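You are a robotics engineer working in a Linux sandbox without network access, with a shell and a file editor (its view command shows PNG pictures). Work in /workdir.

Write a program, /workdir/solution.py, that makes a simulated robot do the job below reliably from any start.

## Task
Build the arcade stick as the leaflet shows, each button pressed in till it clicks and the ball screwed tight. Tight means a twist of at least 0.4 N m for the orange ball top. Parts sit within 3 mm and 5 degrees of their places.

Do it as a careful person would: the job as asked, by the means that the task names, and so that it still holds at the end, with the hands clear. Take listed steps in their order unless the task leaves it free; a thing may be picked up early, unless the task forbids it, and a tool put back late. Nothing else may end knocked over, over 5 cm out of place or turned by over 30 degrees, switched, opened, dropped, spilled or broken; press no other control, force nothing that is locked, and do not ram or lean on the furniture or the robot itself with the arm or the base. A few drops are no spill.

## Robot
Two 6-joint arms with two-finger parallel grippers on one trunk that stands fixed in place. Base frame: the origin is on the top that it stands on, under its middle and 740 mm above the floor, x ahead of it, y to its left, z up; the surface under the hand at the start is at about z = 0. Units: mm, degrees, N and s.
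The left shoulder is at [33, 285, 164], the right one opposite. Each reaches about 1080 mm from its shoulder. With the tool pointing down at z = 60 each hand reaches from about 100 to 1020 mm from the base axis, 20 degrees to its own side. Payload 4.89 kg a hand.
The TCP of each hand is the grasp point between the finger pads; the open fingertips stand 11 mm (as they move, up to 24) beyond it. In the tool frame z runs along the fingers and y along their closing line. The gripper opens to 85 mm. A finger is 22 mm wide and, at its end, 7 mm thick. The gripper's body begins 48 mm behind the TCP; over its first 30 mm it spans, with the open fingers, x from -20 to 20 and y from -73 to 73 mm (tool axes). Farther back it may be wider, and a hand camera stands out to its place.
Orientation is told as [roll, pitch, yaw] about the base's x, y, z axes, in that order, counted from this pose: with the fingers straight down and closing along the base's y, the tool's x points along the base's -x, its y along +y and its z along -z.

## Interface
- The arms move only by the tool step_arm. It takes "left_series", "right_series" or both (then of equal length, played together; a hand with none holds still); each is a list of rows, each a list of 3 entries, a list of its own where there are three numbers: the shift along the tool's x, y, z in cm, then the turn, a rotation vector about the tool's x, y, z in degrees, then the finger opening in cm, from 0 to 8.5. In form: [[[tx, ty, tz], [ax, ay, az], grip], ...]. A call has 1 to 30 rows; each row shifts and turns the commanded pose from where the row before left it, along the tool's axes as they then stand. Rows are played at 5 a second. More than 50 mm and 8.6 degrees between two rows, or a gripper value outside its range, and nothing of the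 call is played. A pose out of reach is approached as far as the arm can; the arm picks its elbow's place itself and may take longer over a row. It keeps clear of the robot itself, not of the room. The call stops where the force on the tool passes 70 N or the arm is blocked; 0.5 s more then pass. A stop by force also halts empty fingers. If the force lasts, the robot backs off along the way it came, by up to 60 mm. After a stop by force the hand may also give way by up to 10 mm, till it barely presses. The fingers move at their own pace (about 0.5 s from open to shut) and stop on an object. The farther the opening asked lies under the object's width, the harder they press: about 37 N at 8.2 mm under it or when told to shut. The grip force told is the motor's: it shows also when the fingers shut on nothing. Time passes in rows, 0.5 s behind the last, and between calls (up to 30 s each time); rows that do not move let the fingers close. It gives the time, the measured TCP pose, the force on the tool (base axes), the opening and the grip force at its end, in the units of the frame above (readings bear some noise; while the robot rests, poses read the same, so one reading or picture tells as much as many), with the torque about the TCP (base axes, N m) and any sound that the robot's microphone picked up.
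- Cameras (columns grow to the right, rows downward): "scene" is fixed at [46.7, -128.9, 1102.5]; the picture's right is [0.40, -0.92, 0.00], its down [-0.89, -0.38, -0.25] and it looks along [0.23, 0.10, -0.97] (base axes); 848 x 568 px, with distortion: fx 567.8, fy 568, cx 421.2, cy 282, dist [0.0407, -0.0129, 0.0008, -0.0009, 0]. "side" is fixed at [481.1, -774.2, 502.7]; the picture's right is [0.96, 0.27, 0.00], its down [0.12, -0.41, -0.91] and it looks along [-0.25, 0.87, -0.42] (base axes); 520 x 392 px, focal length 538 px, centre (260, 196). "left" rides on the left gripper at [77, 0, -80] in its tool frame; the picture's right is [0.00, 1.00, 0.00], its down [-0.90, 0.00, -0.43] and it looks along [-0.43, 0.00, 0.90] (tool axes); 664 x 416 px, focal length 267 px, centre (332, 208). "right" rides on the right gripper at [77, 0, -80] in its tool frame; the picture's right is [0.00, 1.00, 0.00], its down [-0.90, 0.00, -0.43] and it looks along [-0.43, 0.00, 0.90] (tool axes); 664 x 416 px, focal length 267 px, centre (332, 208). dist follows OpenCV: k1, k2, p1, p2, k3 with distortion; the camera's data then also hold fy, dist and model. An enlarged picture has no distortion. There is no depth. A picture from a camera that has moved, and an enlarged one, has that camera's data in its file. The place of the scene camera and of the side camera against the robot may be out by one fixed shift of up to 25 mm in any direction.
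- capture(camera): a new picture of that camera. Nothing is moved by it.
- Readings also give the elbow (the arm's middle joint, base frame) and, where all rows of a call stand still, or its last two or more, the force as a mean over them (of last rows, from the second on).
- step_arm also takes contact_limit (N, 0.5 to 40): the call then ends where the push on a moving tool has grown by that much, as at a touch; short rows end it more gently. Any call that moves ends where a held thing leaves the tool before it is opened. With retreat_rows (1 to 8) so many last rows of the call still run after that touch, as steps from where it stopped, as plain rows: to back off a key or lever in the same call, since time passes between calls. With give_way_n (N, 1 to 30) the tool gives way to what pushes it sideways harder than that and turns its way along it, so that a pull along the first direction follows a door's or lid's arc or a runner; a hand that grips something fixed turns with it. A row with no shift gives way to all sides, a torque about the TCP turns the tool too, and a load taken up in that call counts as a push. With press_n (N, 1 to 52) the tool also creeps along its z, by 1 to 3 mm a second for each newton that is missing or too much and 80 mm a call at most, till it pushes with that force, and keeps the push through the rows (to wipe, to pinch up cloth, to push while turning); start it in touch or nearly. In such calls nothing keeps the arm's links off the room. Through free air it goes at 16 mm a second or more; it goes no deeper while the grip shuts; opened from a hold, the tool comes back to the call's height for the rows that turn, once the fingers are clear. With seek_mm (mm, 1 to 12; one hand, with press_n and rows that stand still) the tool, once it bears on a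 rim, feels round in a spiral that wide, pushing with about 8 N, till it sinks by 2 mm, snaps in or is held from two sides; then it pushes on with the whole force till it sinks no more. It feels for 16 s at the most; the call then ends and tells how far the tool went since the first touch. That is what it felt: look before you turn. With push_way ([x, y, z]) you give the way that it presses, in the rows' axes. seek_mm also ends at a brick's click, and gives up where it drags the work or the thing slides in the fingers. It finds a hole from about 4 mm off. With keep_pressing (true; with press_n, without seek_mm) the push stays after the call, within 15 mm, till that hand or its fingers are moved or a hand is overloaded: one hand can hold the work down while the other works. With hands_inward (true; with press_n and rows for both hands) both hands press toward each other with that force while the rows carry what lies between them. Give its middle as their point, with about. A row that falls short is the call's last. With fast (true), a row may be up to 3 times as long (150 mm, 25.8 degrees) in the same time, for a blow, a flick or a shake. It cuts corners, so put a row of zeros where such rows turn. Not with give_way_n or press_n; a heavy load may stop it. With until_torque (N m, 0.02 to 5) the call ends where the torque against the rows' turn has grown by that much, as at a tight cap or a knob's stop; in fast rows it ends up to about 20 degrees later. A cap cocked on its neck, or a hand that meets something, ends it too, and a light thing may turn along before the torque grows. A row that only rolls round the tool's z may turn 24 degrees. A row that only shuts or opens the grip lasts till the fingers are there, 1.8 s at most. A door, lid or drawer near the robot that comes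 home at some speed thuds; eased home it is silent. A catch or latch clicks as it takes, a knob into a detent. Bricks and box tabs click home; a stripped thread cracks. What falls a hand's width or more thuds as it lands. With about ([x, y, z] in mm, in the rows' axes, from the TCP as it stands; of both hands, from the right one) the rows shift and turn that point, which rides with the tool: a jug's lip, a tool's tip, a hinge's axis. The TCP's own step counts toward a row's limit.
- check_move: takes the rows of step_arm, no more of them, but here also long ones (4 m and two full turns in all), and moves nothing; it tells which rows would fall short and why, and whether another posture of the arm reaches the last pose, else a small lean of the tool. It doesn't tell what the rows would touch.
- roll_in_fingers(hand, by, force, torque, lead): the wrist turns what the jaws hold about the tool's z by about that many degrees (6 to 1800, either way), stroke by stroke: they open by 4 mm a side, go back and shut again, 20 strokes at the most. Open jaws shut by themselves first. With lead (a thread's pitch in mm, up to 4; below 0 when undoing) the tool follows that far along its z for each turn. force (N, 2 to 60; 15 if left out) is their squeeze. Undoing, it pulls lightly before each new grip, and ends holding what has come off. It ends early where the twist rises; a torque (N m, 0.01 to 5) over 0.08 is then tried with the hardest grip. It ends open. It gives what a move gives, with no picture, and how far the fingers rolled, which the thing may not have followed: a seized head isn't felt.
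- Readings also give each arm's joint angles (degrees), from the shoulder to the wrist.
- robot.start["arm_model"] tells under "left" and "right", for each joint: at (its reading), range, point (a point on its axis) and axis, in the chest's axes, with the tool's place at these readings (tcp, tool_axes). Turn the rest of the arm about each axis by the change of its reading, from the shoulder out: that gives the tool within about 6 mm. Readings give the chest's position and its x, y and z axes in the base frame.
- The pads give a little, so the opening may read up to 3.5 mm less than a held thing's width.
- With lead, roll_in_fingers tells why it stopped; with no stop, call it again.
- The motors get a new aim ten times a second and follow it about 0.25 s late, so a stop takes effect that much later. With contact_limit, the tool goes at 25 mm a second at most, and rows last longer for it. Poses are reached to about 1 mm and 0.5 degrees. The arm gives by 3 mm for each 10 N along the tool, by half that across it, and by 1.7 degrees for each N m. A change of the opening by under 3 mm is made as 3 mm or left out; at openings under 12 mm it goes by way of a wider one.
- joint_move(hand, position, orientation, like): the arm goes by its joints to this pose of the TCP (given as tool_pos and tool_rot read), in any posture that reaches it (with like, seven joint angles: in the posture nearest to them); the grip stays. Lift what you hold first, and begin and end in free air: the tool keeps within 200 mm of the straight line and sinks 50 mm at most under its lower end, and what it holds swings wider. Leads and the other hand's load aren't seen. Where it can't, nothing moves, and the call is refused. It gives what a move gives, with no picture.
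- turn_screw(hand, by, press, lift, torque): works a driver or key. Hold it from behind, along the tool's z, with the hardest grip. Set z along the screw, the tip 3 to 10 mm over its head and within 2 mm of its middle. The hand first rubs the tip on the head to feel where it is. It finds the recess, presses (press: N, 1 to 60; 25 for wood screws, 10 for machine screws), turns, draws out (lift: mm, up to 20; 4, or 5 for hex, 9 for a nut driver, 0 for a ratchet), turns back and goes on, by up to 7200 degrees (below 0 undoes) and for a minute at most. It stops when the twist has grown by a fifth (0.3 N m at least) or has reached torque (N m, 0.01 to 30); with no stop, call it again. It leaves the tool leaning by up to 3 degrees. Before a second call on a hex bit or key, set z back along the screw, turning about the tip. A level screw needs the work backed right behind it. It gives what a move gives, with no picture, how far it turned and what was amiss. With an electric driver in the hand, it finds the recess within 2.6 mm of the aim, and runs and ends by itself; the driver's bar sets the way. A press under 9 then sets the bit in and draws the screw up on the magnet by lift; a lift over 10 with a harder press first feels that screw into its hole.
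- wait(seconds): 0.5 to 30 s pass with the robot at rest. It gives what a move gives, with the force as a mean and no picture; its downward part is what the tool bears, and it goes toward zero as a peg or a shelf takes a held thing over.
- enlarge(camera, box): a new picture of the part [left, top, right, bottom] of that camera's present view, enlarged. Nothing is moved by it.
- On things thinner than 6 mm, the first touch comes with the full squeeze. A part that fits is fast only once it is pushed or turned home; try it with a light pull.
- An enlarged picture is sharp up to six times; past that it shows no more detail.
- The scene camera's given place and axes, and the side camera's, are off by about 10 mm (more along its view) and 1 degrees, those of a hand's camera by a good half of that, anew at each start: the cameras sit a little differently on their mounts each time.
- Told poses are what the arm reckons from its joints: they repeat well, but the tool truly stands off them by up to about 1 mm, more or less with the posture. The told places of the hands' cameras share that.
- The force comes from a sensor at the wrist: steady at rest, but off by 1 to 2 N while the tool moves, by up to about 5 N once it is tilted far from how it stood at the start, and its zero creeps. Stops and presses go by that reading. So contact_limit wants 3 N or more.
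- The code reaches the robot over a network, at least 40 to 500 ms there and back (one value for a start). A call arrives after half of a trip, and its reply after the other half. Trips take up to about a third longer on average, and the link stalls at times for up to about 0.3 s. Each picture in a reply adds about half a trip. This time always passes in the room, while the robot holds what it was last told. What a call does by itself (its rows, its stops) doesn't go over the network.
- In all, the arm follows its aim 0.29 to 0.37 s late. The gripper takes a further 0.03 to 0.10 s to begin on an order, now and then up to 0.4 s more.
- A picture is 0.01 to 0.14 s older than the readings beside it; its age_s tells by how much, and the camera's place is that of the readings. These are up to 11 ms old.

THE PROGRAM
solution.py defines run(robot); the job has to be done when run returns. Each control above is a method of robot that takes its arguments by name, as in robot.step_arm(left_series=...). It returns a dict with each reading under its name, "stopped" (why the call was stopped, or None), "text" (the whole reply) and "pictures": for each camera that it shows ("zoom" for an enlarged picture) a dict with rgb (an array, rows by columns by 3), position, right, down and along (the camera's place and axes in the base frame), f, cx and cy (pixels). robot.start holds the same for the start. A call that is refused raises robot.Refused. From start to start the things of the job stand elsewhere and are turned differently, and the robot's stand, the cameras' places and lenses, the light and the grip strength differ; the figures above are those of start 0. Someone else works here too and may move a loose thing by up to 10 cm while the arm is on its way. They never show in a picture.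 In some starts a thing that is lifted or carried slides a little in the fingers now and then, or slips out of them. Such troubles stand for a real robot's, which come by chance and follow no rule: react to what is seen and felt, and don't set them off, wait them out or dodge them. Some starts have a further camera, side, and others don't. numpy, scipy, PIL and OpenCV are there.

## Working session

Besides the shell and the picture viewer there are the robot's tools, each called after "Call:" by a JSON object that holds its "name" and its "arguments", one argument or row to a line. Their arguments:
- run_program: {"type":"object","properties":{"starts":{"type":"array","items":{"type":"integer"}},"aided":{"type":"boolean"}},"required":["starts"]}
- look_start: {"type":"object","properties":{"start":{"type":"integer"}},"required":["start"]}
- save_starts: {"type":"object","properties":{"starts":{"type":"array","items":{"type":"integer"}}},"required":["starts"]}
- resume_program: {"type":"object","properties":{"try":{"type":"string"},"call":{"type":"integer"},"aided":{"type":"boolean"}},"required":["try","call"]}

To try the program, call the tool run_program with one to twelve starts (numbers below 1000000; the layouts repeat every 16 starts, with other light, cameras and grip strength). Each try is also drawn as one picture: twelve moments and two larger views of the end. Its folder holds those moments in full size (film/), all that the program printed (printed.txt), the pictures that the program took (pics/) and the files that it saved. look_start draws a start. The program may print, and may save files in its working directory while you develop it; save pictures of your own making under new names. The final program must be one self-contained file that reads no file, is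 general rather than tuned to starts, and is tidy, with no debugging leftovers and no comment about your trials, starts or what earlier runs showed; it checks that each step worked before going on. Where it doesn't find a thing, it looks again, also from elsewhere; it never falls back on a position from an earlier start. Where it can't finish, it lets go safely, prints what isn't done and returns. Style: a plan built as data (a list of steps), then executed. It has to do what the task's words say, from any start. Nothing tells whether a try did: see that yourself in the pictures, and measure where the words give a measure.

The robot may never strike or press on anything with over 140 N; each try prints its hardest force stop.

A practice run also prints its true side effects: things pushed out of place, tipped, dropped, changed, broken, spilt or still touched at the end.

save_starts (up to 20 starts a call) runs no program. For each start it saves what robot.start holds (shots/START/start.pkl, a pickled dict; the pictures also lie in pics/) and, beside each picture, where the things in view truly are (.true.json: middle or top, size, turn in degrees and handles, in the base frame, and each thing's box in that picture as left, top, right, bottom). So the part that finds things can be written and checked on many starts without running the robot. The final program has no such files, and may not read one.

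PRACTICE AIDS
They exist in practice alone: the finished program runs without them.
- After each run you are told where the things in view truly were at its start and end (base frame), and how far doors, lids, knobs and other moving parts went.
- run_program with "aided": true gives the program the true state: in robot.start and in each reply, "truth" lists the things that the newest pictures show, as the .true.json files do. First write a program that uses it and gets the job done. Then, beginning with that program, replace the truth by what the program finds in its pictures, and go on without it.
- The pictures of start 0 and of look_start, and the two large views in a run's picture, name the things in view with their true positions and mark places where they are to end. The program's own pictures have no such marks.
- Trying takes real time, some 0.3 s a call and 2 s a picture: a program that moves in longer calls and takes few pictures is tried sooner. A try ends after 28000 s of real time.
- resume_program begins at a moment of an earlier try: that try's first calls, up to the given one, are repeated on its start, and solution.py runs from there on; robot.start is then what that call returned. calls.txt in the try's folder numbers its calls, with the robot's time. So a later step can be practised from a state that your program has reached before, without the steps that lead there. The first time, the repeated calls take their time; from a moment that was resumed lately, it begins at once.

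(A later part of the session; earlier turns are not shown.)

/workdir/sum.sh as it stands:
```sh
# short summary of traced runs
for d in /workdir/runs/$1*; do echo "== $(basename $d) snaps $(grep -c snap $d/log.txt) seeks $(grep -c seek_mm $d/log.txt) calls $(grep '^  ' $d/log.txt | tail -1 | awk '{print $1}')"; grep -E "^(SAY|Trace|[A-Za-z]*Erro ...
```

Call:
{"name": "run_program", "arguments": {
  "starts": [2,12,4,5,6,7,8,9],
  "aided": true
}}

```text
start 2: the program ran to its end; ended at 835 s after 523 calls; force stops 0; side effects: none; picture: runs/024_start2/film.png
truly, at the start (base frame, mm): lever sleeve middle [429.0, 69.0, 15.0], turned -94.0 degrees; dust washer middle [304.0, 214.0, 23.0], turned -90.0 degrees; small white button middle [167.0, 201.0, 15.0], turned 2.0 degrees; orange ball top middle [373.0, 285.0, 17.0], turned 143.0 degrees; red arcade button middle [323.0, -272.0, 15.0], turned 40.0 degrees; red arcade button middle [398.0, -248.0, 15.0], turned -109.0 degrees; yellow arcade button middle [146.0, -159.0, 15.0], turned -79.0 degrees; yellow arcade button middle [425.0, 2.0, 15.0], turned -112.0 degrees; blue arcade button middle [101.0, -35.0, 15.0], turned 179.0 degrees; blue arcade button middle [141.0, 47.0, 15.0], turned -142.0 degrees; arcade stick leaflet middle [583.0, 111.0, 133.0], turned -93.0 degrees; keypad leaflet middle [604.0, -610.0, 133.0], turned -90.0 degrees; switch plate middle [413.0, -610.0, 17.0], turned -90.0 degrees; brass nut middle [375.0, -445.0, 6.0], turned -90.0 degrees; arcade stick case middle [300.0, -15.0, 46.0], turned -90.0 degrees; brass nut middle [375.0, -390.0, 6.0], turned -90.0 degrees
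truly, at the end (base frame, mm): lever sleeve middle [295.0, 67.0, 67.0], turned -90.0 degrees; dust washer middle [295.0, 67.0, 53.0], turned -91.0 degrees; small white button middle [351.0, 21.0, 45.0], turned 4.0 degrees; orange ball top middle [295.0, 67.0, 98.0], turned 101.0 degrees; red arcade button middle [259.0, -27.0, 45.0], turned 38.0 degrees; red arcade button middle [302.0, -27.0, 45.0], turned -107.0 degrees; yellow arcade button middle [268.0, -68.0, 45.0], turned -78.0 degrees; yellow arcade button middle [311.0, -68.0, 45.0], turned -124.0 degrees; blue arcade button middle [311.0, -109.0, 45.0], turned 43.0 degrees; blue arcade button middle [268.0, -109.0, 45.0], turned -111.0 degrees; arcade stick case middle [299.0, -15.0, 46.0], turned -90.0 degrees; peg board middle [304.0, 214.0, 13.0], turned -90.0 degrees; arcade stick leaflet middle [583.0, 111.0, 133.0], turned -93.0 degrees
yellow button: the yellow button is no longer where it was
The arcade stick is built.

start 12: the program ran to its end; ended at 804 s after 529 calls; force stops 0; side effects: none; picture: runs/024_start12/film.png
truly, at the start (base frame, mm): lever sleeve middle [429.0, 183.0, 15.0], turned 86.0 degrees; dust washer middle [325.0, 316.0, 23.0], turned -94.0 degrees; small white button middle [161.0, 260.0, 15.0], turned 24.0 degrees; orange ball top middle [295.0, 437.0, 17.0], turned 65.0 degrees; red arcade button middle [7.0, -103.0, 15.0], turned -6.0 degrees; red arcade button middle [297.0, -193.0, 15.0], turned 77.0 degrees; yellow arcade button middle [248.0, -111.0, 15.0], turned 143.0 degrees; yellow arcade button middle [445.0, -15.0, 15.0], turned -22.0 degrees; blue arcade button middle [116.0, -184.0, 15.0], turned -154.0 degrees; blue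 arcade button middle [427.0, 123.0, 15.0], turned 27.0 degrees; arcade stick leaflet middle [595.0, 5.0, 133.0], turned -88.0 degrees; brass nut middle [375.0, -290.0, 6.0], turned -90.0 degrees; brass nut middle [375.0, -345.0, 6.0], turned -90.0 degrees; key switch middle [292.0, -265.0, 13.0], turned -90.0 degrees; key switch middle [292.0, -305.0, 13.0], turned -90.0 degrees; keypad leaflet middle [604.0, -510.0, 133.0], turned -90.0 degrees
truly, at the end (base frame, mm): lever sleeve middle [294.0, 167.0, 67.0], turned 90.0 degrees; dust washer middle [294.0, 167.0, 53.0], turned -95.0 degrees; small white button middle [351.0, 122.0, 45.0], turned 25.0 degrees; orange ball top middle [294.0, 168.0, 98.0], turned 27.0 degrees; red arcade button middle [259.0, 73.0, 45.0], turned -64.0 degrees; red arcade button middle [302.0, 74.0, 45.0], turned 79.0 degrees; yellow arcade button middle [267.0, 32.0, 45.0], turned -168.0 degrees; yellow arcade button middle [310.0, 33.0, 45.0], turned -22.0 degrees; blue arcade button middle [268.0, -9.0, 45.0], turned -150.0 degrees; blue arcade button middle [311.0, -8.0, 45.0], turned 31.0 degrees; arcade stick case middle [299.0, 86.0, 46.0], turned -90.0 degrees; peg board middle [325.0, 316.0, 13.0], turned -94.0 degrees; arcade stick leaflet middle [595.0, 5.0, 133.0], turned -88.0 degrees
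The arcade stick is built.

start 4: the program ran to its end; ended at 725 s after 531 calls; force stops 0; side effects: none; picture: runs/024_start4/film.png
truly, at the start (base frame, mm): lever sleeve middle [413.0, 165.0, 15.0], turned 143.0 degrees; dust washer middle [273.0, 199.0, 23.0], turned -102.0 degrees; small white button middle [144.0, 10.0, 15.0], turned -6.0 degrees; orange ball top middle [368.0, 286.0, 17.0], turned -51.0 degrees; red arcade button middle [130.0, -139.0, 15.0], turned 175.0 degrees; red arcade button middle [359.0, -279.0, 15.0], turned -154.0 degrees; yellow arcade button middle [437.0, -15.0, 15.0], turned -161.0 degrees; yellow arcade button middle [373.0, -341.0, 15.0], turned 82.0 degrees; blue arcade button middle [353.0, -222.0, 15.0], turned -82.0 degrees; blue arcade button middle [47.0, -126.0, 15.0], turned -30.0 degrees; keypad leaflet middle [604.0, -610.0, 133.0], turned -90.0 degrees; arcade stick leaflet middle [605.0, -89.0, 133.0], turned -88.0 degrees; brass nut middle [375.0, -390.0, 6.0], turned -90.0 degrees; brass nut middle [375.0, -445.0, 6.0], turned -90.0 degrees; peg board middle [273.0, 199.0, 13.0], turned -102.0 degrees; arcade stick case middle [300.0, -15.0, 46.0], turned -90.0 degrees
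truly, at the end (base frame, mm): lever sleeve middle [294.0, 66.0, 67.0], turned 151.0 degrees; dust washer middle [294.0, 66.0, 53.0], turned -86.0 degrees; small white button middle [351.0, 21.0, 45.0], turned 34.0 degrees; orange ball top middle [294.0, 67.0, 98.0], turned -90.0 degrees; red arcade button middle [302.0, -27.0, 45.0], turned 174.0 degrees; red arcade button middle [259.0, -28.0, 45.0], turned -106.0 degrees; yellow arcade button middle [310.0, -68.0, 45.0], turned -162.0 degrees; yellow arcade button middle [267.0, -69.0, 45.0], turned 79.0 degrees; blue arcade button middle [311.0, -109.0, 45.0], turned -79.0 degrees; blue arcade button middle [268.0, -110.0, 45.0], turned -34.0 degrees; arcade stick case middle [299.0, -15.0, 46.0], turned -90.0 degrees; peg board middle [273.0, 199.0, 13.0], turned -102.0 degrees; arcade stick leaflet middle [605.0, -89.0, 133.0], turned -88.0 degrees
ball top: the ball top is no longer where it was
The arcade stick is built.

start 5: the program ran to its end; ended at 691 s after 503 calls; force stops 0; side effects: none; picture: runs/024_start5/film.png
truly, at the start (base frame, mm): lever sleeve middle [433.0, 277.0, 15.0], turned -158.0 degrees; dust washer middle [240.0, 210.0, 23.0], turned -106.0 degrees; small white button middle [272.0, 328.0, 15.0], turned 44.0 degrees; orange ball top middle [172.0, 299.0, 17.0], turned 36.0 degrees; red arcade button middle [229.0, -307.0, 15.0], turned -27.0 degrees; red arcade button middle [315.0, -283.0, 15.0], turned -14.0 degrees; yellow arcade button middle [139.0, -82.0, 15.0], turned -23.0 degrees; yellow arcade button middle [453.0, -70.0, 15.0], turned -115.0 degrees; blue arcade button middle [101.0, -262.0, 15.0], turned 57.0 degrees; blue arcade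 button middle [445.0, -161.0, 15.0], turned -59.0 degrees; arcade stick leaflet middle [593.0, 72.0, 133.0], turned -90.0 degrees; arcade stick case middle [300.0, -15.0, 46.0], turned -90.0 degrees; brass nut middle [375.0, -390.0, 6.0], turned -90.0 degrees; peg board middle [240.0, 210.0, 13.0], turned -106.0 degrees; key switch middle [292.0, -365.0, 13.0], turned -90.0 degrees; brass nut middle [375.0, -445.0, 6.0], turned -90.0 degrees
truly, at the end (base frame, mm): lever sleeve middle [295.0, 67.0, 67.0], turned -158.0 degrees; dust washer middle [296.0, 67.0, 53.0], turned -109.0 degrees; small white button middle [351.0, 21.0, 45.0], turned 44.0 degrees; orange ball top middle [295.0, 67.0, 98.0], turned 6.0 degrees; red arcade button middle [260.0, -27.0, 45.0], turned -10.0 degrees; red arcade button middle [303.0, -27.0, 45.0], turned -10.0 degrees; yellow arcade button middle [268.0, -68.0, 45.0], turned -24.0 degrees; yellow arcade button middle [311.0, -68.0, 45.0], turned -116.0 degrees; blue arcade button middle [268.0, -109.0, 45.0], turned 130.0 degrees; blue arcade button middle [311.0, -109.0, 45.0], turned -55.0 degrees; arcade stick case middle [300.0, -15.0, 46.0], turned -90.0 degrees; peg board middle [240.0, 210.0, 13.0], turned -106.0 degrees; arcade stick leaflet middle [593.0, 72.0, 133.0], turned -90.0 degrees
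The arcade stick is built.

start 6: the program ran to its end; ended at 743 s after 500 calls; force stops 0; side effects: none; picture: runs/024_start6/film.png
truly, at the start (base frame, mm): lever sleeve middle [102.0, 38.0, 15.0], turned -81.0 degrees; dust washer middle [175.0, 210.0, 23.0], turned -87.0 degrees; small white button middle [75.0, -140.0, 15.0], turned 128.0 degrees; orange ball top middle [314.0, 298.0, 17.0], turned -129.0 degrees; red arcade button middle [194.0, -304.0, 15.0], turned 123.0 degrees; red arcade button middle [370.0, -291.0, 15.0], turned -122.0 degrees; yellow arcade button middle [388.0, -106.0, 15.0], turned -87.0 degrees; yellow arcade button middle [414.0, 0.0, 15.0], turned -139.0 degrees; blue arcade button middle [398.0, -177.0, 15.0], turned 38.0 degrees; blue arcade button middle [261.0, -226.0, 15.0], turned 64.0 degrees; keypad leaflet middle [554.0, -610.0, 133.0], turned -90.0 degrees; switch plate middle [363.0, -610.0, 17.0], turned -90.0 degrees; arcade stick leaflet middle [563.0, -23.0, 133.0], turned -89.0 degrees; brass nut middle [325.0, -445.0, 6.0], turned -90.0 degrees; board rest middle [325.0, -610.0, 7.0], turned -90.0 degrees; arcade stick case middle [250.0, -15.0, 46.0], turned -90.0 degrees
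truly, at the end (base frame, mm): lever sleeve middle [245.0, 67.0, 67.0], turned 30.0 degrees; dust washer middle [245.0, 67.0, 53.0], turned -87.0 degrees; small white button middle [302.0, 21.0, 45.0], turned 123.0 degrees; orange ball top middle [246.0, 67.0, 98.0], turned -110.0 degrees; red arcade button middle [210.0, -27.0, 45.0], turned 141.0 degrees; red arcade button middle [253.0, -27.0, 45.0], turned -124.0 degrees; yellow arcade button middle [218.0, -68.0, 45.0], turned -84.0 degrees; yellow arcade button middle [261.0, -68.0, 45.0], turned -146.0 degrees; blue arcade button middle [218.0, -109.0, 45.0], turned 33.0 degrees; blue arcade button middle [261.0, -109.0, 45.0], turned 62.0 degrees; arcade stick case middle [250.0, -15.0, 46.0], turned -90.0 degrees; peg board middle [175.0, 210.0, 13.0], turned -87.0 degrees; arcade stick leaflet middle [563.0, -23.0, 133.0], turned -89.0 degrees
The arcade stick is built.

start 7: the program ran to its end; ended at 735 s after 507 calls; force stops 0; side effects: none; picture: runs/024_start7/film.png
truly, at the start (base frame, mm): lever sleeve middle [328.0, 300.0, 15.0], turned -94.0 degrees; dust washer middle [190.0, 191.0, 23.0], turned -86.0 degrees; small white button middle [366.0, 209.0, 15.0], turned 177.0 degrees; orange ball top middle [158.0, 50.0, 17.0], turned 30.0 degrees; red arcade button middle [442.0, -167.0, 15.0], turned 25.0 degrees; red arcade button middle [397.0, -306.0, 15.0], turned 90.0 degrees; yellow arcade button middle [297.0, -295.0, 15.0], turned -130.0 degrees; yellow arcade button middle [436.0, -52.0, 15.0], turned 98.0 degrees; blue arcade button middle [288.0, -220.0, 15.0], turned -4.0 degrees; blue arcade button middle [351.0, -231.0, 15.0], turned -51.0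 degrees; arcade stick leaflet middle [599.0, -45.0, 133.0], turned -94.0 degrees; brass nut middle [375.0, -390.0, 6.0], turned -90.0 degrees; keypad leaflet middle [604.0, -610.0, 133.0], turned -90.0 degrees; brass nut middle [375.0, -445.0, 6.0], turned -90.0 degrees; key switch middle [292.0, -365.0, 13.0], turned -90.0 degrees; key switch middle [292.0, -405.0, 13.0], turned -90.0 degrees
truly, at the end (base frame, mm): lever sleeve middle [295.0, 67.0, 67.0], turned -90.0 degrees; dust washer middle [295.0, 67.0, 53.0], turned -84.0 degrees; small white button middle [351.0, 21.0, 45.0], turned 174.0 degrees; orange ball top middle [295.0, 67.0, 98.0], turned 34.0 degrees; red arcade button middle [302.0, -27.0, 45.0], turned 28.0 degrees; red arcade button middle [259.0, -27.0, 45.0], turned 79.0 degrees; yellow arcade button middle [268.0, -68.0, 45.0], turned -82.0 degrees; yellow arcade button middle [311.0, -68.0, 45.0], turned 68.0 degrees; blue arcade button middle [311.0, -109.0, 45.0], turned -7.0 degrees; blue arcade button middle [268.0, -109.0, 45.0], turned -55.0 degrees; arcade stick case middle [299.0, -15.0, 46.0], turned -90.0 degrees; peg board middle [190.0, 191.0, 13.0], turned -86.0 degrees; arcade stick leaflet middle [599.0, -45.0, 133.0], turned -94.0 degrees
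The arcade stick is built.

start 8: the program ran to its end; ended at 785 s after 533 calls; force stops 0; side effects: none; picture: runs/024_start8/film.png
truly, at the start (base frame, mm): lever sleeve middle [425.0, 146.0, 15.0], turned -99.0 degrees; dust washer middle [378.0, 260.0, 23.0], turned -85.0 degrees; small white button middle [470.0, 118.0, 15.0], turned 162.0 degrees; orange ball top middle [438.0, 63.0, 17.0], turned -170.0 degrees; red arcade button middle [122.0, -190.0, 15.0], turned -37.0 degrees; red arcade button middle [135.0, 13.0, 15.0], turned -45.0 degrees; yellow arcade button middle [263.0, -211.0, 15.0], turned -89.0 degrees; yellow arcade button middle [446.0, -7.0, 15.0], turned -76.0 degrees; blue arcade button middle [96.0, -64.0, 15.0], turned -114.0 degrees; blue arcade button middle [215.0, -290.0, 15.0], turned -21.0 degrees; arcade stick leaflet middle [606.0, -50.0, 133.0], turned -89.0 degrees; peg board middle [378.0, 260.0, 13.0], turned -85.0 degrees; keypad leaflet middle [604.0, -610.0, 133.0], turned -90.0 degrees; arcade stick case middle [300.0, -15.0, 46.0], turned -90.0 degrees; brass nut middle [375.0, -390.0, 6.0], turned -90.0 degrees; brass nut middle [375.0, -445.0, 6.0], turned -90.0 degrees
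truly, at the end (base frame, mm): lever sleeve middle [295.0, 65.0, 67.0], turned -120.0 degrees; dust washer middle [295.0, 65.0, 53.0], turned -83.0 degrees; small white button middle [351.0, 20.0, 45.0], turned 164.0 degrees; orange ball top middle [295.0, 66.0, 98.0], turned 69.0 degrees; red arcade button middle [260.0, -28.0, 45.0], turned -22.0 degrees; red arcade button middle [303.0, -28.0, 45.0], turned 100.0 degrees; yellow arcade button middle [268.0, -69.0, 45.0], turned -34.0 degrees; yellow arcade button middle [311.0, -69.0, 45.0], turned -45.0 degrees; blue arcade button middle [268.0, -110.0, 45.0], turned 156.0 degrees; blue arcade button middle [311.0, -110.0, 45.0], turned -20.0 degrees; arcade stick case middle [299.0, -16.0, 46.0], turned -90.0 degrees; peg board middle [378.0, 260.0, 13.0], turned -85.0 degrees; arcade stick leaflet middle [606.0, -50.0, 133.0], turned -89.0 degrees
red button: the red button is no longer where it was
The arcade stick is built.

start 9: the program ran to its end; ended at 948 s after 591 calls; force stops 0; side effects: none; picture: runs/024_start9/film.png
truly, at the start (base frame, mm): lever sleeve middle [176.0, 192.0, 15.0], turned 138.0 degrees; dust washer middle [302.0, 264.0, 23.0], turned -62.0 degrees; small white button middle [375.0, 158.0, 15.0], turned 76.0 degrees; orange ball top middle [448.0, 238.0, 17.0], turned -108.0 degrees; red arcade button middle [165.0, -176.0, 15.0], turned 117.0 degrees; red arcade button middle [440.0, 103.0, 15.0], turned 174.0 degrees; yellow arcade button middle [251.0, -219.0, 15.0], turned -34.0 degrees; yellow arcade button middle [98.0, -250.0, 15.0], turned -153.0 degrees; blue arcade button middle [332.0, -208.0, 15.0], turned 54.0 degrees; blue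 arcade button middle [90.0, -29.0, 15.0], turned 103.0 degrees; arcade stick leaflet middle [576.0, -8.0, 133.0], turned -90.0 degrees; keypad leaflet middle [604.0, -610.0, 133.0], turned -90.0 degrees; brass nut middle [375.0, -390.0, 6.0], turned -90.0 degrees; brass nut middle [375.0, -445.0, 6.0], turned -90.0 degrees; arcade stick case middle [300.0, -15.0, 46.0], turned -90.0 degrees; peg board middle [302.0, 264.0, 13.0], turned -62.0 degrees
truly, at the end (base frame, mm): lever sleeve middle [294.0, 67.0, 67.0], turned 120.0 degrees; dust washer middle [294.0, 67.0, 53.0], turned -92.0 degrees; small white button middle [351.0, 22.0, 45.0], turned 3.0 degrees; orange ball top middle [294.0, 68.0, 98.0], turned 56.0 degrees; red arcade button middle [259.0, -27.0, 45.0], turned 120.0 degrees; red arcade button middle [302.0, -26.0, 45.0], turned 162.0 degrees; yellow arcade button middle [310.0, -67.0, 45.0], turned -33.0 degrees; yellow arcade button middle [267.0, -67.0, 45.0], turned -139.0 degrees; blue arcade button middle [311.0, -108.0, 45.0], turned 12.0 degrees; blue arcade button middle [268.0, -108.0, 45.0], turned 102.0 degrees; arcade stick case middle [299.0, -14.0, 46.0], turned -90.0 degrees; peg board middle [302.0, 264.0, 13.0], turned -62.0 degrees; arcade stick leaflet middle [576.0, -8.0, 133.0], turned -90.0 degrees
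blue button: the blue button is no longer where it was
The arcade stick is built.
```

```bash
cd /workdir; ./sum.sh 024; for d in runs/024*; do echo $d; grep -E "seek_mm|left the tool" $d/log.txt | cut -c1-220; done; ls runs/024_start9 | grep -v pkl
```

```text
== 024_start12 snaps 7 seeks 4 calls 529
SAY The arcade stick is built.
== 024_start2 snaps 7 seeks 2 calls 523
SAY yellow button: the yellow button is no longer where it was
SAY The arcade stick is built.
== 024_start4 snaps 7 seeks 2 calls 531
SAY ball top: the ball top is no longer where it was
SAY The arcade stick is built.
== 024_start5 snaps 7 seeks 2 calls 503
SAY The arcade stick is built.
== 024_start6 snaps 7 seeks 4 calls 500
SAY The arcade stick is built.
== 024_start7 snaps 7 seeks 3 calls 507
SAY The arcade stick is built.
== 024_start8 snaps 7 seeks 5 calls 533
SAY red button: the red button is no longer where it was
SAY The arcade stick is built.
== 024_start9 snaps 7 seeks 3 calls 591
SAY blue button: the blue button is no longer where it was
SAY The arcade stick is built.
runs/024_start12
  104 r step 3 press_n=5 seek_mm=2.5 t 128.9 [258.4, 73.0, 75.7] [0.0, 0.2, 0.1] F [-0.4, -1.1, 1.5] Tz 0.02 op 33.2 38.6 the right tool went since the first touch: [0.4, 0.2, -8.9] stopped in row 3 (right hand): it sank
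  189 r step 3 press_n=5 seek_mm=2.5 t 232.6 [267.7, 31.4, 76.2] [0.8, 0.4, 0.5] F [-0.6, -0.4, -0.5] Tz 0.01 op 32.8 38.4 the right tool went since the first touch: [0.6, -0.8, 0.3] stopped in row 3 (right hand): it san
  383 r step 3 press_n=5 seek_mm=2.5 t 475.5 [294.8, 167.6, 88.0] [-0.1, 0.1, 0.0] F [-1.0, -0.8, 0.8] Tz 0.0 op 12.0 29.0 the right tool went since the first touch: [0.7, 0.1, 0.0] stopped in row 3 (right hand): it sank
  515 l step 3 press_n=5 seek_mm=2.5 t 679.1 [295.3, 167.0, 115.4] [0.4, -0.3, 0.3] F [0.1, -0.1, 0.4] Tz -0.01 op 34.4 31.0 the left tool went since the first touch: [0.0, 0.0, 0.0] stopped in row 3 (left hand): it sank
runs/024_start2
  397 r step 3 press_n=5 seek_mm=2.5 t 532.9 [295.6, 66.4, 88.0] [-0.1, -0.2, 0.5] F [-0.1, 0.3, 0.8] Tz 0.0 op 12.4 20.9 the right tool went since the first touch: [-0.3, -0.7, -0.1] stopped in row 3 (right hand): it sa
  509 r step 3 press_n=5 seek_mm=2.5 t 711.7 [295.4, 67.1, 115.6] [-0.1, 0.2, -0.1] F [-0.3, -0.6, 0.4] Tz 0.01 op 34.0 30.6 the right tool went since the first touch: [0.0, 0.0, 0.0] stopped in row 3 (right hand): it sa
runs/024_start4
  63 r step 3 press_n=5 seek_mm=2.5 t 76.2 [304.1, -27.3, 75.9] [0.2, 0.7, 0.8] F [-1.8, 1.2, -0.5] Tz 0.01 op 33.1 35.6 the right tool went since the first touch: [1.2, -0.4, 0.2] stopped in row 3 (right hand): it sank 
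  517 r step 3 press_n=5 seek_mm=2.5 t 601.5 [295.9, 66.8, 115.0] [-0.1, 0.1, -0.1] F [0.0, 0.3, 0.2] Tz 0.03 op 34.0 33.8 the right tool went since the first touch: [0.1, -0.2, 0.0] stopped in row 3 (right hand): it san
runs/024_start5
  62 r step 3 press_n=5 seek_mm=2.5 t 74.3 [304.9, -27.9, 75.6] [0.3, 0.5, 1.0] F [-1.3, 1.1, 0.2] Tz 0.02 op 32.8 39.7 the right tool went since the first touch: [1.3, -0.7, 0.2] stopped in row 3 (right hand): it sank a
  489 r step 3 press_n=5 seek_mm=2.5 t 567.2 [296.7, 66.8, 115.6] [0.0, -0.2, -0.1] F [-0.1, -0.1, 1.6] Tz 0.02 op 33.9 35.5 the right tool went since the first touch: [-0.5, -0.5, -4.6] stopped in row 3 (right hand): it
runs/024_start6
  134 l step 3 press_n=5 seek_mm=2.5 t 170.6 [210.9, -26.1, 75.9] [-0.7, -0.2, 0.9] F [0.4, -1.2, 0.1] Tz 0.02 op 33.2 25.3 the left tool went since the first touch: [0.5, 1.3, 0.3] stopped in row 3 (left hand): it sank 
  221 r step 3 press_n=5 seek_mm=2.5 t 279.3 [219.9, -67.3, 76.1] [-0.1, 0.2, 0.5] F [-0.3, -0.7, 0.0] Tz 0.01 op 33.2 22.3 the right tool went since the first touch: [0.6, 0.6, 0.1] stopped in row 3 (right hand): it san
  391 r step 3 press_n=5 seek_mm=2.5 t 481.4 [246.6, 67.0, 87.6] [0.0, 0.1, -0.7] F [-0.2, 0.3, 0.7] Tz 0.03 op 12.0 30.5 the right tool went since the first touch: [0.0, -0.6, 0.0] stopped in row 3 (right hand): it sank
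  486 r step 3 press_n=5 seek_mm=2.5 t 617.6 [246.7, 67.3, 116.0] [0.0, 0.0, -0.6] F [-0.5, 0.4, 0.4] Tz 0.06 op 34.0 21.2 the right tool went since the first touch: [0.0, 0.0, 0.0] stopped in row 3 (right hand): it sank
runs/024_start7
  105 r step 3 press_n=5 seek_mm=2.5 t 130.2 [259.0, -27.4, 74.9] [0.0, 0.5, -0.4] F [0.7, 0.4, 1.2] Tz 0.01 op 32.8 34.2 the right tool went since the first touch: [0.6, 0.0, -8.3] stopped in row 3 (right hand): it sank
  274 r step 3 press_n=5 seek_mm=2.5 t 325.4 [268.1, -109.8, 74.8] [0.2, 0.2, 0.6] F [-0.5, 0.6, 0.7] Tz -0.01 op 32.8 35.5 the right tool went since the first touch: [0.9, -0.6, 0.1] stopped in row 3 (right hand): it sa
  493 r step 3 press_n=5 seek_mm=2.5 t 609.6 [295.6, 66.7, 114.4] [0.4, 0.2, 0.8] F [0.0, 1.7, -0.2] Tz 0.03 op 34.4 28.4 the right tool went since the first touch: [0.0, 0.0, 0.0] stopped in row 3 (right hand): it sank 
runs/024_start8
  62 r step 3 press_n=5 seek_mm=2.5 t 96.4 [301.8, -27.0, 75.7] [0.5, -0.1, -2.2] F [4.6, -6.6, 5.7] Tz -0.09 op 32.8 30.9 the right tool went since the first touch: [-0.9, 0.2, 0.1]
  164 l step 3 press_n=5 seek_mm=2.5 t 212.0 [259.6, -27.8, 75.3] [-0.1, 0.0, 0.2] F [-0.5, 0.4, 0.9] Tz 0.01 op 33.1 31.0 the left tool went since the first touch: [-0.1, 0.8, -8.6] stopped in row 3 (left hand): it sank
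  209 r step 3 press_n=5 seek_mm=2.5 t 276.0 [311.2, -68.4, 75.5] [-0.2, -0.5, 1.6] F [-0.6, -0.8, 0.9] Tz -0.04 op 33.1 31.2 the right tool went since the first touch: [0.0, -0.1, 0.2] stopped in row 3 (right hand): it 
  424 r step 3 press_n=5 seek_mm=2.5 t 527.8 [295.7, 65.5, 88.7] [0.0, 0.0, -0.3] F [0.2, 0.3, 0.8] Tz -0.01 op 12.1 24.2 the right tool went since the first touch: [-0.2, -0.3, -0.1] stopped in row 3 (right hand): it sa
  519 r step 3 press_n=5 seek_mm=2.5 t 662.3 [297.0, 65.4, 115.9] [0.6, -0.4, -0.3] F [-0.1, 0.4, 0.6] Tz -0.04 op 34.0 30.9 the right tool went since the first touch: [-0.6, -0.7, 0.1] stopped in row 3 (right hand): it 
runs/024_start9
  105 r step 3 press_n=5 seek_mm=2.5 t 132.4 [259.7, -27.2, 75.4] [0.0, 0.6, 0.0] F [0.3, 0.5, 0.7] Tz 0.02 op 32.8 22.9 the right tool went since the first touch: [0.4, -0.3, -9.0] stopped in row 3 (right hand): it sank
  439 r step 3 press_n=5 seek_mm=2.5 t 566.9 [295.8, 66.4, 87.8] [0.6, -0.2, 0.1] F [0.6, 1.7, 0.1] Tz 0.0 op 12.0 19.1 the right tool went since the first touch: [0.2, -0.9, 0.0] stopped in row 3 (right hand): it sank a
  577 l step 3 press_n=5 seek_mm=2.5 t 816.9 [294.8, 66.8, 116.3] [0.1, -0.5, 0.0] F [-0.1, 0.3, 1.8] Tz 0.01 op 34.3 22.3 the left tool went since the first touch: [-0.2, 0.0, 0.0] stopped in row 3 (left hand): it sank 
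calls.txt
film
film.png
log.txt
pics
printed.txt
solution.py
```

View /workdir/runs/024_start9/film.png

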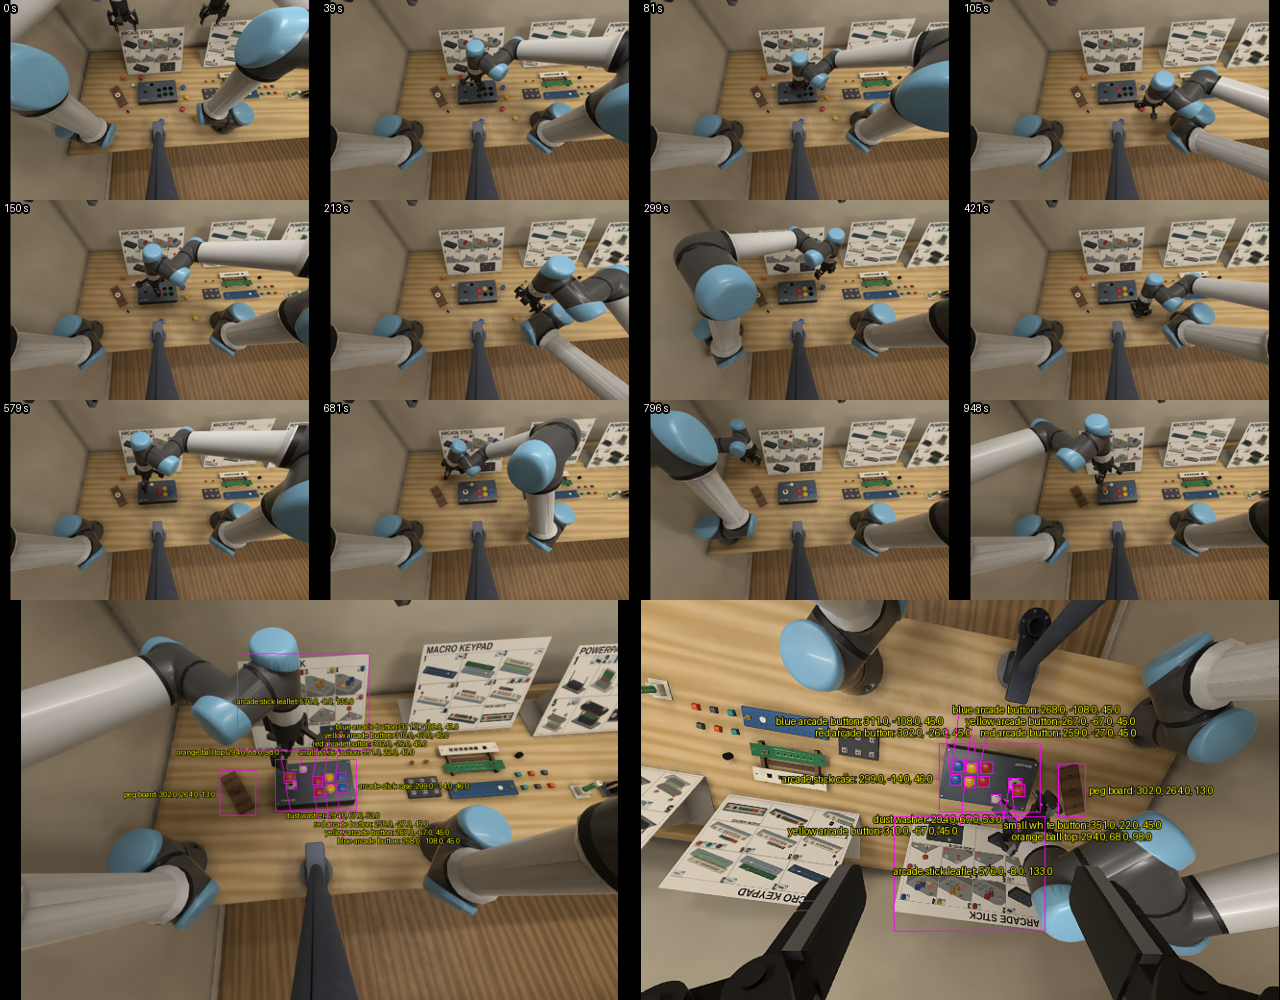

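Call:
{"name": "run_program", "arguments": {
  "starts": [16,17,19,26,27,29,30,31],
  "aided": true
}}

```text
start 16: the program ran to its end; ended at 765 s after 511 calls; force stops 0; side effects: none; picture: runs/025_start16/film.png
truly, at the start (base frame, mm): lever sleeve middle [427.0, 174.0, 15.0], turned 111.0 degrees; dust washer middle [297.0, 354.0, 23.0], turned -88.0 degrees; small white button middle [97.0, 116.0, 15.0], turned -126.0 degrees; orange ball top middle [233.0, 444.0, 17.0], turned -169.0 degrees; red arcade button middle [258.0, -115.0, 15.0], turned -64.0 degrees; red arcade button middle [267.0, -196.0, 15.0], turned -107.0 degrees; yellow arcade button middle [381.0, -230.0, 15.0], turned 19.0 degrees; yellow arcade button middle [197.0, -86.0, 15.0], turned 170.0 degrees; blue arcade button middle [425.0, -115.0, 15.0], turned -49.0 degrees; blue arcade button middle [86.0, -138.0, 15.0], turned -104.0 degrees; arcade stick leaflet middle [592.0, 25.0, 133.0], turned -84.0 degrees; arcade stick case middle [300.0, 85.0, 46.0], turned -90.0 degrees; brass nut middle [375.0, -290.0, 6.0], turned -90.0 degrees; brass nut middle [375.0, -345.0, 6.0], turned -90.0 degrees; peg board middle [297.0, 354.0, 13.0], turned -88.0 degrees; keypad leaflet middle [604.0, -510.0, 133.0], turned -90.0 degrees
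truly, at the end (base frame, mm): lever sleeve middle [295.0, 167.0, 67.0], turned 120.0 degrees; dust washer middle [296.0, 167.0, 53.0], turned -100.0 degrees; small white button middle [351.0, 121.0, 45.0], turned -122.0 degrees; orange ball top middle [295.0, 167.0, 98.0], turned -179.0 degrees; red arcade button middle [303.0, 73.0, 45.0], turned -62.0 degrees; red arcade button middle [260.0, 73.0, 45.0], turned -102.0 degrees; yellow arcade button middle [268.0, 32.0, 45.0], turned 16.0 degrees; yellow arcade button middle [311.0, 32.0, 45.0], turned 148.0 degrees; blue arcade button middle [311.0, -9.0, 45.0], turned -50.0 degrees; blue arcade button middle [268.0, -9.0, 45.0], turned -100.0 degrees; arcade stick case middle [300.0, 85.0, 46.0], turned -90.0 degrees; peg board middle [297.0, 354.0, 13.0], turned -88.0 degrees; arcade stick leaflet middle [592.0, 25.0, 133.0], turned -84.0 degrees
washer: the washer did not come with the fingers
The arcade stick is built.

start 17: the program ran to its end; ended at 693 s after 527 calls; force stops 0; side effects: none; picture: runs/025_start17/film.png
truly, at the start (base frame, mm): lever sleeve middle [178.0, -98.0, 15.0], turned -130.0 degrees; dust washer middle [321.0, 263.0, 23.0], turned -83.0 degrees; small white button middle [363.0, 175.0, 15.0], turned 71.0 degrees; orange ball top middle [438.0, 77.0, 17.0], turned -98.0 degrees; red arcade button middle [157.0, 67.0, 15.0], turned -2.0 degrees; red arcade button middle [203.0, -190.0, 15.0], turned -99.0 degrees; yellow arcade button middle [391.0, -250.0, 15.0], turned -174.0 degrees; yellow arcade button middle [178.0, -342.0, 15.0], turned -36.0 degrees; blue arcade button middle [61.0, -171.0, 15.0], turned -75.0 degrees; blue arcade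 button middle [273.0, -212.0, 15.0], turned 29.0 degrees; arcade stick leaflet middle [591.0, -57.0, 133.0], turned -87.0 degrees; brass nut middle [375.0, -390.0, 6.0], turned -90.0 degrees; brass nut middle [375.0, -445.0, 6.0], turned -90.0 degrees; key switch middle [292.0, -365.0, 13.0], turned -90.0 degrees; key switch middle [292.0, -405.0, 13.0], turned -90.0 degrees; peg board middle [321.0, 263.0, 13.0], turned -83.0 degrees
truly, at the end (base frame, mm): lever sleeve middle [295.0, 66.0, 67.0], turned -150.0 degrees; dust washer middle [295.0, 66.0, 53.0], turned -80.0 degrees; small white button middle [351.0, 21.0, 45.0], turned 119.0 degrees; orange ball top middle [295.0, 67.0, 98.0], turned -82.0 degrees; red arcade button middle [303.0, -27.0, 45.0], turned -179.0 degrees; red arcade button middle [260.0, -27.0, 45.0], turned -145.0 degrees; yellow arcade button middle [311.0, -68.0, 45.0], turned -169.0 degrees; yellow arcade button middle [268.0, -68.0, 45.0], turned 79.0 degrees; blue arcade button middle [268.0, -109.0, 45.0], turned -79.0 degrees; blue arcade button middle [311.0, -109.0, 45.0], turned -2.0 degrees; arcade stick case middle [300.0, -15.0, 46.0], turned -90.0 degrees; peg board middle [321.0, 263.0, 13.0], turned -83.0 degrees; arcade stick leaflet middle [591.0, -57.0, 133.0], turned -87.0 degrees
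red button: the red button is no longer where it was
The arcade stick is built.

start 19: the program ran to its end; ended at 956 s after 651 calls; force stops 0; side effects: none; picture: runs/025_start19/film.png
truly, at the start (base frame, mm): lever sleeve middle [441.0, 184.0, 15.0], turned -16.0 degrees; dust washer middle [253.0, 250.0, 23.0], turned -89.0 degrees; small white button middle [332.0, 343.0, 15.0], turned -100.0 degrees; orange ball top middle [433.0, 52.0, 17.0], turned -131.0 degrees; red arcade button middle [164.0, 34.0, 15.0], turned -3.0 degrees; red arcade button middle [420.0, -22.0, 15.0], turned -85.0 degrees; yellow arcade button middle [418.0, -180.0, 15.0], turned 74.0 degrees; yellow arcade button middle [338.0, -290.0, 15.0], turned -94.0 degrees; blue arcade button middle [150.0, -261.0, 15.0], turned 42.0 degrees; blue arcade button middle [166.0, -81.0, 15.0], turned -35.0 degrees; arcade stick leaflet middle [579.0, 44.0, 133.0], turned -91.0 degrees; peg board middle [253.0, 250.0, 13.0], turned -89.0 degrees; arcade stick case middle [300.0, -15.0, 46.0], turned -90.0 degrees; brass nut middle [375.0, -390.0, 6.0], turned -90.0 degrees
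truly, at the end (base frame, mm): lever sleeve middle [295.0, 66.0, 67.0], turned -30.0 degrees; dust washer middle [295.0, 67.0, 53.0], turned -88.0 degrees; small white button middle [351.0, 21.0, 45.0], turned -102.0 degrees; orange ball top middle [295.0, 67.0, 98.0], turned -169.0 degrees; red arcade button middle [303.0, -27.0, 45.0], turned 29.0 degrees; red arcade button middle [260.0, -27.0, 45.0], turned -80.0 degrees; yellow arcade button middle [311.0, -68.0, 45.0], turned 79.0 degrees; yellow arcade button middle [268.0, -68.0, 45.0], turned -96.0 degrees; blue arcade button middle [268.0, -109.0, 45.0], turned 40.0 degrees; blue arcade button middle [311.0, -109.0, 45.0], turned -33.0 degrees; arcade stick case middle [299.0, -15.0, 46.0], turned -90.0 degrees; arcade stick leaflet middle [579.0, 44.0, 133.0], turned -91.0 degrees; peg board middle [253.0, 250.0, 13.0], turned -89.0 degrees
yellow button: the yellow button is no longer where it was
ball top: the ball top did not go in
The arcade stick is built.

start 26: the program ran to its end; ended at 647 s after 502 calls; force stops 0; side effects: none; picture: runs/025_start26/film.png
truly, at the start (base frame, mm): lever sleeve middle [151.0, 94.0, 15.0], turned -21.0 degrees; dust washer middle [310.0, 235.0, 23.0], turned -90.0 degrees; small white button middle [308.0, 335.0, 15.0], turned 104.0 degrees; orange ball top middle [200.0, 162.0, 17.0], turned 26.0 degrees; red arcade button middle [293.0, -285.0, 15.0], turned -132.0 degrees; red arcade button middle [159.0, -15.0, 15.0], turned -64.0 degrees; yellow arcade button middle [98.0, -238.0, 15.0], turned -65.0 degrees; yellow arcade button middle [544.0, -227.0, 15.0], turned 84.0 degrees; blue arcade button middle [281.0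, -199.0, 15.0], turned 103.0 degrees; blue arcade button middle [362.0, -262.0, 15.0], turned -41.0 degrees; arcade stick leaflet middle [522.0, 43.0, 133.0], turned -89.0 degrees; keypad leaflet middle [604.0, -610.0, 133.0], turned -90.0 degrees; peg board middle [310.0, 235.0, 13.0], turned -90.0 degrees; arcade stick case middle [300.0, -15.0, 46.0], turned -90.0 degrees; brass nut middle [375.0, -390.0, 6.0], turned -90.0 degrees; brass nut middle [375.0, -445.0, 6.0], turned -90.0 degrees
truly, at the end (base frame, mm): lever sleeve middle [296.0, 67.0, 67.0], turned -30.0 degrees; dust washer middle [296.0, 67.0, 53.0], turned -72.0 degrees; small white button middle [352.0, 21.0, 45.0], turned 102.0 degrees; orange ball top middle [296.0, 67.0, 98.0], turned 35.0 degrees; red arcade button middle [260.0, -27.0, 45.0], turned -126.0 degrees; red arcade button middle [303.0, -27.0, 45.0], turned -102.0 degrees; yellow arcade button middle [268.0, -68.0, 45.0], turned -64.0 degrees; yellow arcade button middle [311.0, -68.0, 45.0], turned 33.0 degrees; blue arcade button middle [311.0, -109.0, 45.0], turned 178.0 degrees; blue arcade button middle [268.0, -109.0, 45.0], turned -34.0 degrees; arcade stick case middle [300.0, -15.0, 46.0], turned -90.0 degrees; arcade stick leaflet middle [522.0, 43.0, 133.0], turned -89.0 degrees; peg board middle [310.0, 235.0, 13.0], turned -90.0 degrees
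The arcade stick is built.

start 27: the program ran to its end; ended at 638 s after 489 calls; force stops 0; side effects: none; picture: runs/025_start27/film.png
truly, at the start (base frame, mm): lever sleeve middle [202.0, 166.0, 15.0], turned 47.0 degrees; dust washer middle [391.0, 266.0, 23.0], turned -104.0 degrees; small white button middle [277.0, 167.0, 15.0], turned 93.0 degrees; orange ball top middle [462.0, 165.0, 17.0], turned 106.0 degrees; red arcade button middle [279.0, -232.0, 15.0], turned -104.0 degrees; red arcade button middle [155.0, -138.0, 15.0], turned -170.0 degrees; yellow arcade button middle [352.0, -219.0, 15.0], turned -128.0 degrees; yellow arcade button middle [189.0, -224.0, 15.0], turned -29.0 degrees; blue arcade button middle [427.0, -193.0, 15.0], turned 19.0 degrees; blue arcade button middle [403.0, -317.0, 15.0], turned -163.0 degrees; arcade stick leaflet middle [602.0, 16.0, 133.0], turned -92.0 degrees; keypad leaflet middle [604.0, -610.0, 133.0], turned -90.0 degrees; brass nut middle [375.0, -390.0, 6.0], turned -90.0 degrees; brass nut middle [375.0, -445.0, 6.0], turned -90.0 degrees; peg board middle [391.0, 266.0, 13.0], turned -104.0 degrees; switch plate middle [413.0, -610.0, 17.0], turned -90.0 degrees
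truly, at the end (base frame, mm): lever sleeve middle [294.0, 67.0, 67.0], turned 78.0 degrees; dust washer middle [294.0, 67.0, 53.0], turned -88.0 degrees; small white button middle [350.0, 21.0, 45.0], turned 169.0 degrees; orange ball top middle [294.0, 67.0, 98.0], turned 97.0 degrees; red arcade button middle [259.0, -27.0, 45.0], turned -100.0 degrees; red arcade button middle [302.0, -27.0, 45.0], turned -168.0 degrees; yellow arcade button middle [310.0, -68.0, 45.0], turned -123.0 degrees; yellow arcade button middle [267.0, -68.0, 45.0], turned -33.0 degrees; blue arcade button middle [311.0, -109.0, 45.0], turned 16.0 degrees; blue arcade button middle [268.0, -109.0, 45.0], turned -168.0 degrees; arcade stick case middle [299.0, -15.0, 46.0], turned -89.0 degrees; peg board middle [391.0, 266.0, 13.0], turned -104.0 degrees; arcade stick leaflet middle [602.0, 16.0, 133.0], turned -92.0 degrees
The arcade stick is built.

start 29: the program ran to its end; ended at 699 s after 516 calls; force stops 0; side effects: none; picture: runs/025_start29/film.png
truly, at the start (base frame, mm): lever sleeve middle [129.0, 170.0, 15.0], turned -96.0 degrees; dust washer middle [249.0, 250.0, 23.0], turned -110.0 degrees; small white button middle [414.0, 192.0, 15.0], turned 25.0 degrees; orange ball top middle [372.0, 259.0, 17.0], turned 18.0 degrees; red arcade button middle [402.0, -183.0, 15.0], turned -39.0 degrees; red arcade button middle [422.0, 39.0, 15.0], turned -175.0 degrees; yellow arcade button middle [232.0, -168.0, 15.0], turned 20.0 degrees; yellow arcade button middle [93.0, -155.0, 15.0], turned 167.0 degrees; blue arcade button middle [418.0, -40.0, 15.0], turned 18.0 degrees; blue arcade button middle [88.0, -19.0, 15.0], turned -15.0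 degrees; arcade stick leaflet middle [570.0, 17.0, 133.0], turned -90.0 degrees; peg board middle [249.0, 250.0, 13.0], turned -110.0 degrees; keypad leaflet middle [554.0, -560.0, 133.0], turned -90.0 degrees; brass nut middle [325.0, -340.0, 6.0], turned -90.0 degrees; arcade stick case middle [250.0, 35.0, 46.0], turned -90.0 degrees; brass nut middle [325.0, -395.0, 6.0], turned -90.0 degrees
truly, at the end (base frame, mm): lever sleeve middle [244.0, 114.0, 67.0], turned -120.0 degrees; dust washer middle [245.0, 114.0, 53.0], turned -95.0 degrees; small white button middle [301.0, 69.0, 45.0], turned 27.0 degrees; orange ball top middle [244.0, 114.0, 98.0], turned -19.0 degrees; red arcade button middle [209.0, 20.0, 45.0], turned -33.0 degrees; red arcade button middle [252.0, 20.0, 45.0], turned -168.0 degrees; yellow arcade button middle [260.0, -21.0, 45.0], turned 20.0 degrees; yellow arcade button middle [218.0, -21.0, 45.0], turned 170.0 degrees; blue arcade button middle [218.0, -62.0, 45.0], turned 17.0 degrees; blue arcade button middle [261.0, -62.0, 45.0], turned 2.0 degrees; arcade stick case middle [249.0, 32.0, 46.0], turned -89.0 degrees; peg board middle [249.0, 250.0, 13.0], turned -110.0 degrees; arcade stick leaflet middle [570.0, 17.0, 133.0], turned -90.0 degrees
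The arcade stick is built.

start 30: the program ran to its end; ended at 791 s after 509 calls; force stops 0; side effects: none; picture: runs/025_start30/film.png
truly, at the start (base frame, mm): lever sleeve middle [443.0, 57.0, 15.0], turned -101.0 degrees; dust washer middle [293.0, 283.0, 23.0], turned -102.0 degrees; small white button middle [104.0, 77.0, 15.0], turned 116.0 degrees; orange ball top middle [254.0, 171.0, 17.0], turned -58.0 degrees; red arcade button middle [270.0, -213.0, 15.0], turned 21.0 degrees; red arcade button middle [460.0, 2.0, 15.0], turned 62.0 degrees; yellow arcade button middle [77.0, -266.0, 15.0], turned 143.0 degrees; yellow arcade button middle [439.0, -85.0, 15.0], turned -96.0 degrees; blue arcade button middle [333.0, -258.0, 15.0], turned -7.0 degrees; blue arcade button middle [259.0, -287.0, 15.0], turned 123.0 degrees; arcade stick leaflet middle [611.0, -41.0, 133.0], turned -93.0 degrees; keypad leaflet middle [604.0, -610.0, 133.0], turned -90.0 degrees; arcade stick case middle [300.0, -15.0, 46.0], turned -90.0 degrees; switch plate middle [413.0, -610.0, 17.0], turned -90.0 degrees; board rest middle [375.0, -610.0, 7.0], turned -90.0 degrees; circuit board middle [337.0, -610.0, 24.0], turned -90.0 degrees
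truly, at the end (base frame, mm): lever sleeve middle [294.0, 67.0, 67.0], turned -89.0 degrees; dust washer middle [294.0, 67.0, 53.0], turned -105.0 degrees; small white button middle [350.0, 21.0, 45.0], turned 130.0 degrees; orange ball top middle [294.0, 67.0, 98.0], turned -18.0 degrees; red arcade button middle [302.0, -27.0, 45.0], turned 58.0 degrees; red arcade button middle [259.0, -28.0, 45.0], turned 57.0 degrees; yellow arcade button middle [267.0, -68.0, 45.0], turned -100.0 degrees; yellow arcade button middle [310.0, -68.0, 45.0], turned -78.0 degrees; blue arcade button middle [311.0, -109.0, 45.0], turned -9.0 degrees; blue arcade button middle [268.0, -109.0, 45.0], turned 125.0 degrees; arcade stick case middle [299.0, -15.0, 46.0], turned -89.0 degrees; peg board middle [293.0, 283.0, 13.0], turned -102.0 degrees; arcade stick leaflet middle [611.0, -41.0, 133.0], turned -93.0 degrees
The arcade stick is built.

start 31: the program ran to its end; ended at 862 s after 559 calls; force stops 0; side effects: none; picture: runs/025_start31/film.png
truly, at the start (base frame, mm): lever sleeve middle [98.0, 201.0, 15.0], turned -46.0 degrees; dust washer middle [309.0, 279.0, 23.0], turned -85.0 degrees; small white button middle [462.0, 148.0, 15.0], turned 81.0 degrees; orange ball top middle [160.0, 333.0, 17.0], turned -12.0 degrees; red arcade button middle [444.0, -41.0, 15.0], turned -89.0 degrees; red arcade button middle [294.0, -197.0, 15.0], turned 103.0 degrees; yellow arcade button middle [160.0, -87.0, 15.0], turned -133.0 degrees; yellow arcade button middle [364.0, -172.0, 15.0], turned 17.0 degrees; blue arcade button middle [78.0, 70.0, 15.0], turned 113.0 degrees; blue arcade button middle [149.0, -27.0, 15.0], turned 180.0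 degrees; arcade stick leaflet middle [593.0, 97.0, 133.0], turned -89.0 degrees; peg board middle [309.0, 279.0, 13.0], turned -85.0 degrees; arcade stick case middle [300.0, 35.0, 46.0], turned -90.0 degrees; brass nut middle [375.0, -340.0, 6.0], turned -90.0 degrees; key switch middle [292.0, -315.0, 13.0], turned -90.0 degrees; brass nut middle [375.0, -395.0, 6.0], turned -90.0 degrees
truly, at the end (base frame, mm): lever sleeve middle [294.0, 117.0, 67.0], turned -60.0 degrees; dust washer middle [295.0, 117.0, 53.0], turned -102.0 degrees; small white button middle [351.0, 71.0, 45.0], turned 79.0 degrees; orange ball top middle [295.0, 117.0, 98.0], turned -81.0 degrees; red arcade button middle [302.0, 23.0, 45.0], turned -88.0 degrees; red arcade button middle [259.0, 23.0, 45.0], turned 101.0 degrees; yellow arcade button middle [311.0, -18.0, 45.0], turned -131.0 degrees; yellow arcade button middle [268.0, -18.0, 45.0], turned 12.0 degrees; blue arcade button middle [268.0, -59.0, 45.0], turned -123.0 degrees; blue arcade button middle [311.0, -59.0, 45.0], turned 137.0 degrees; arcade stick case middle [299.0, 35.0, 46.0], turned -90.0 degrees; peg board middle [309.0, 279.0, 13.0], turned -85.0 degrees; arcade stick leaflet middle [593.0, 97.0, 133.0], turned -89.0 degrees
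The arcade stick is built.
```

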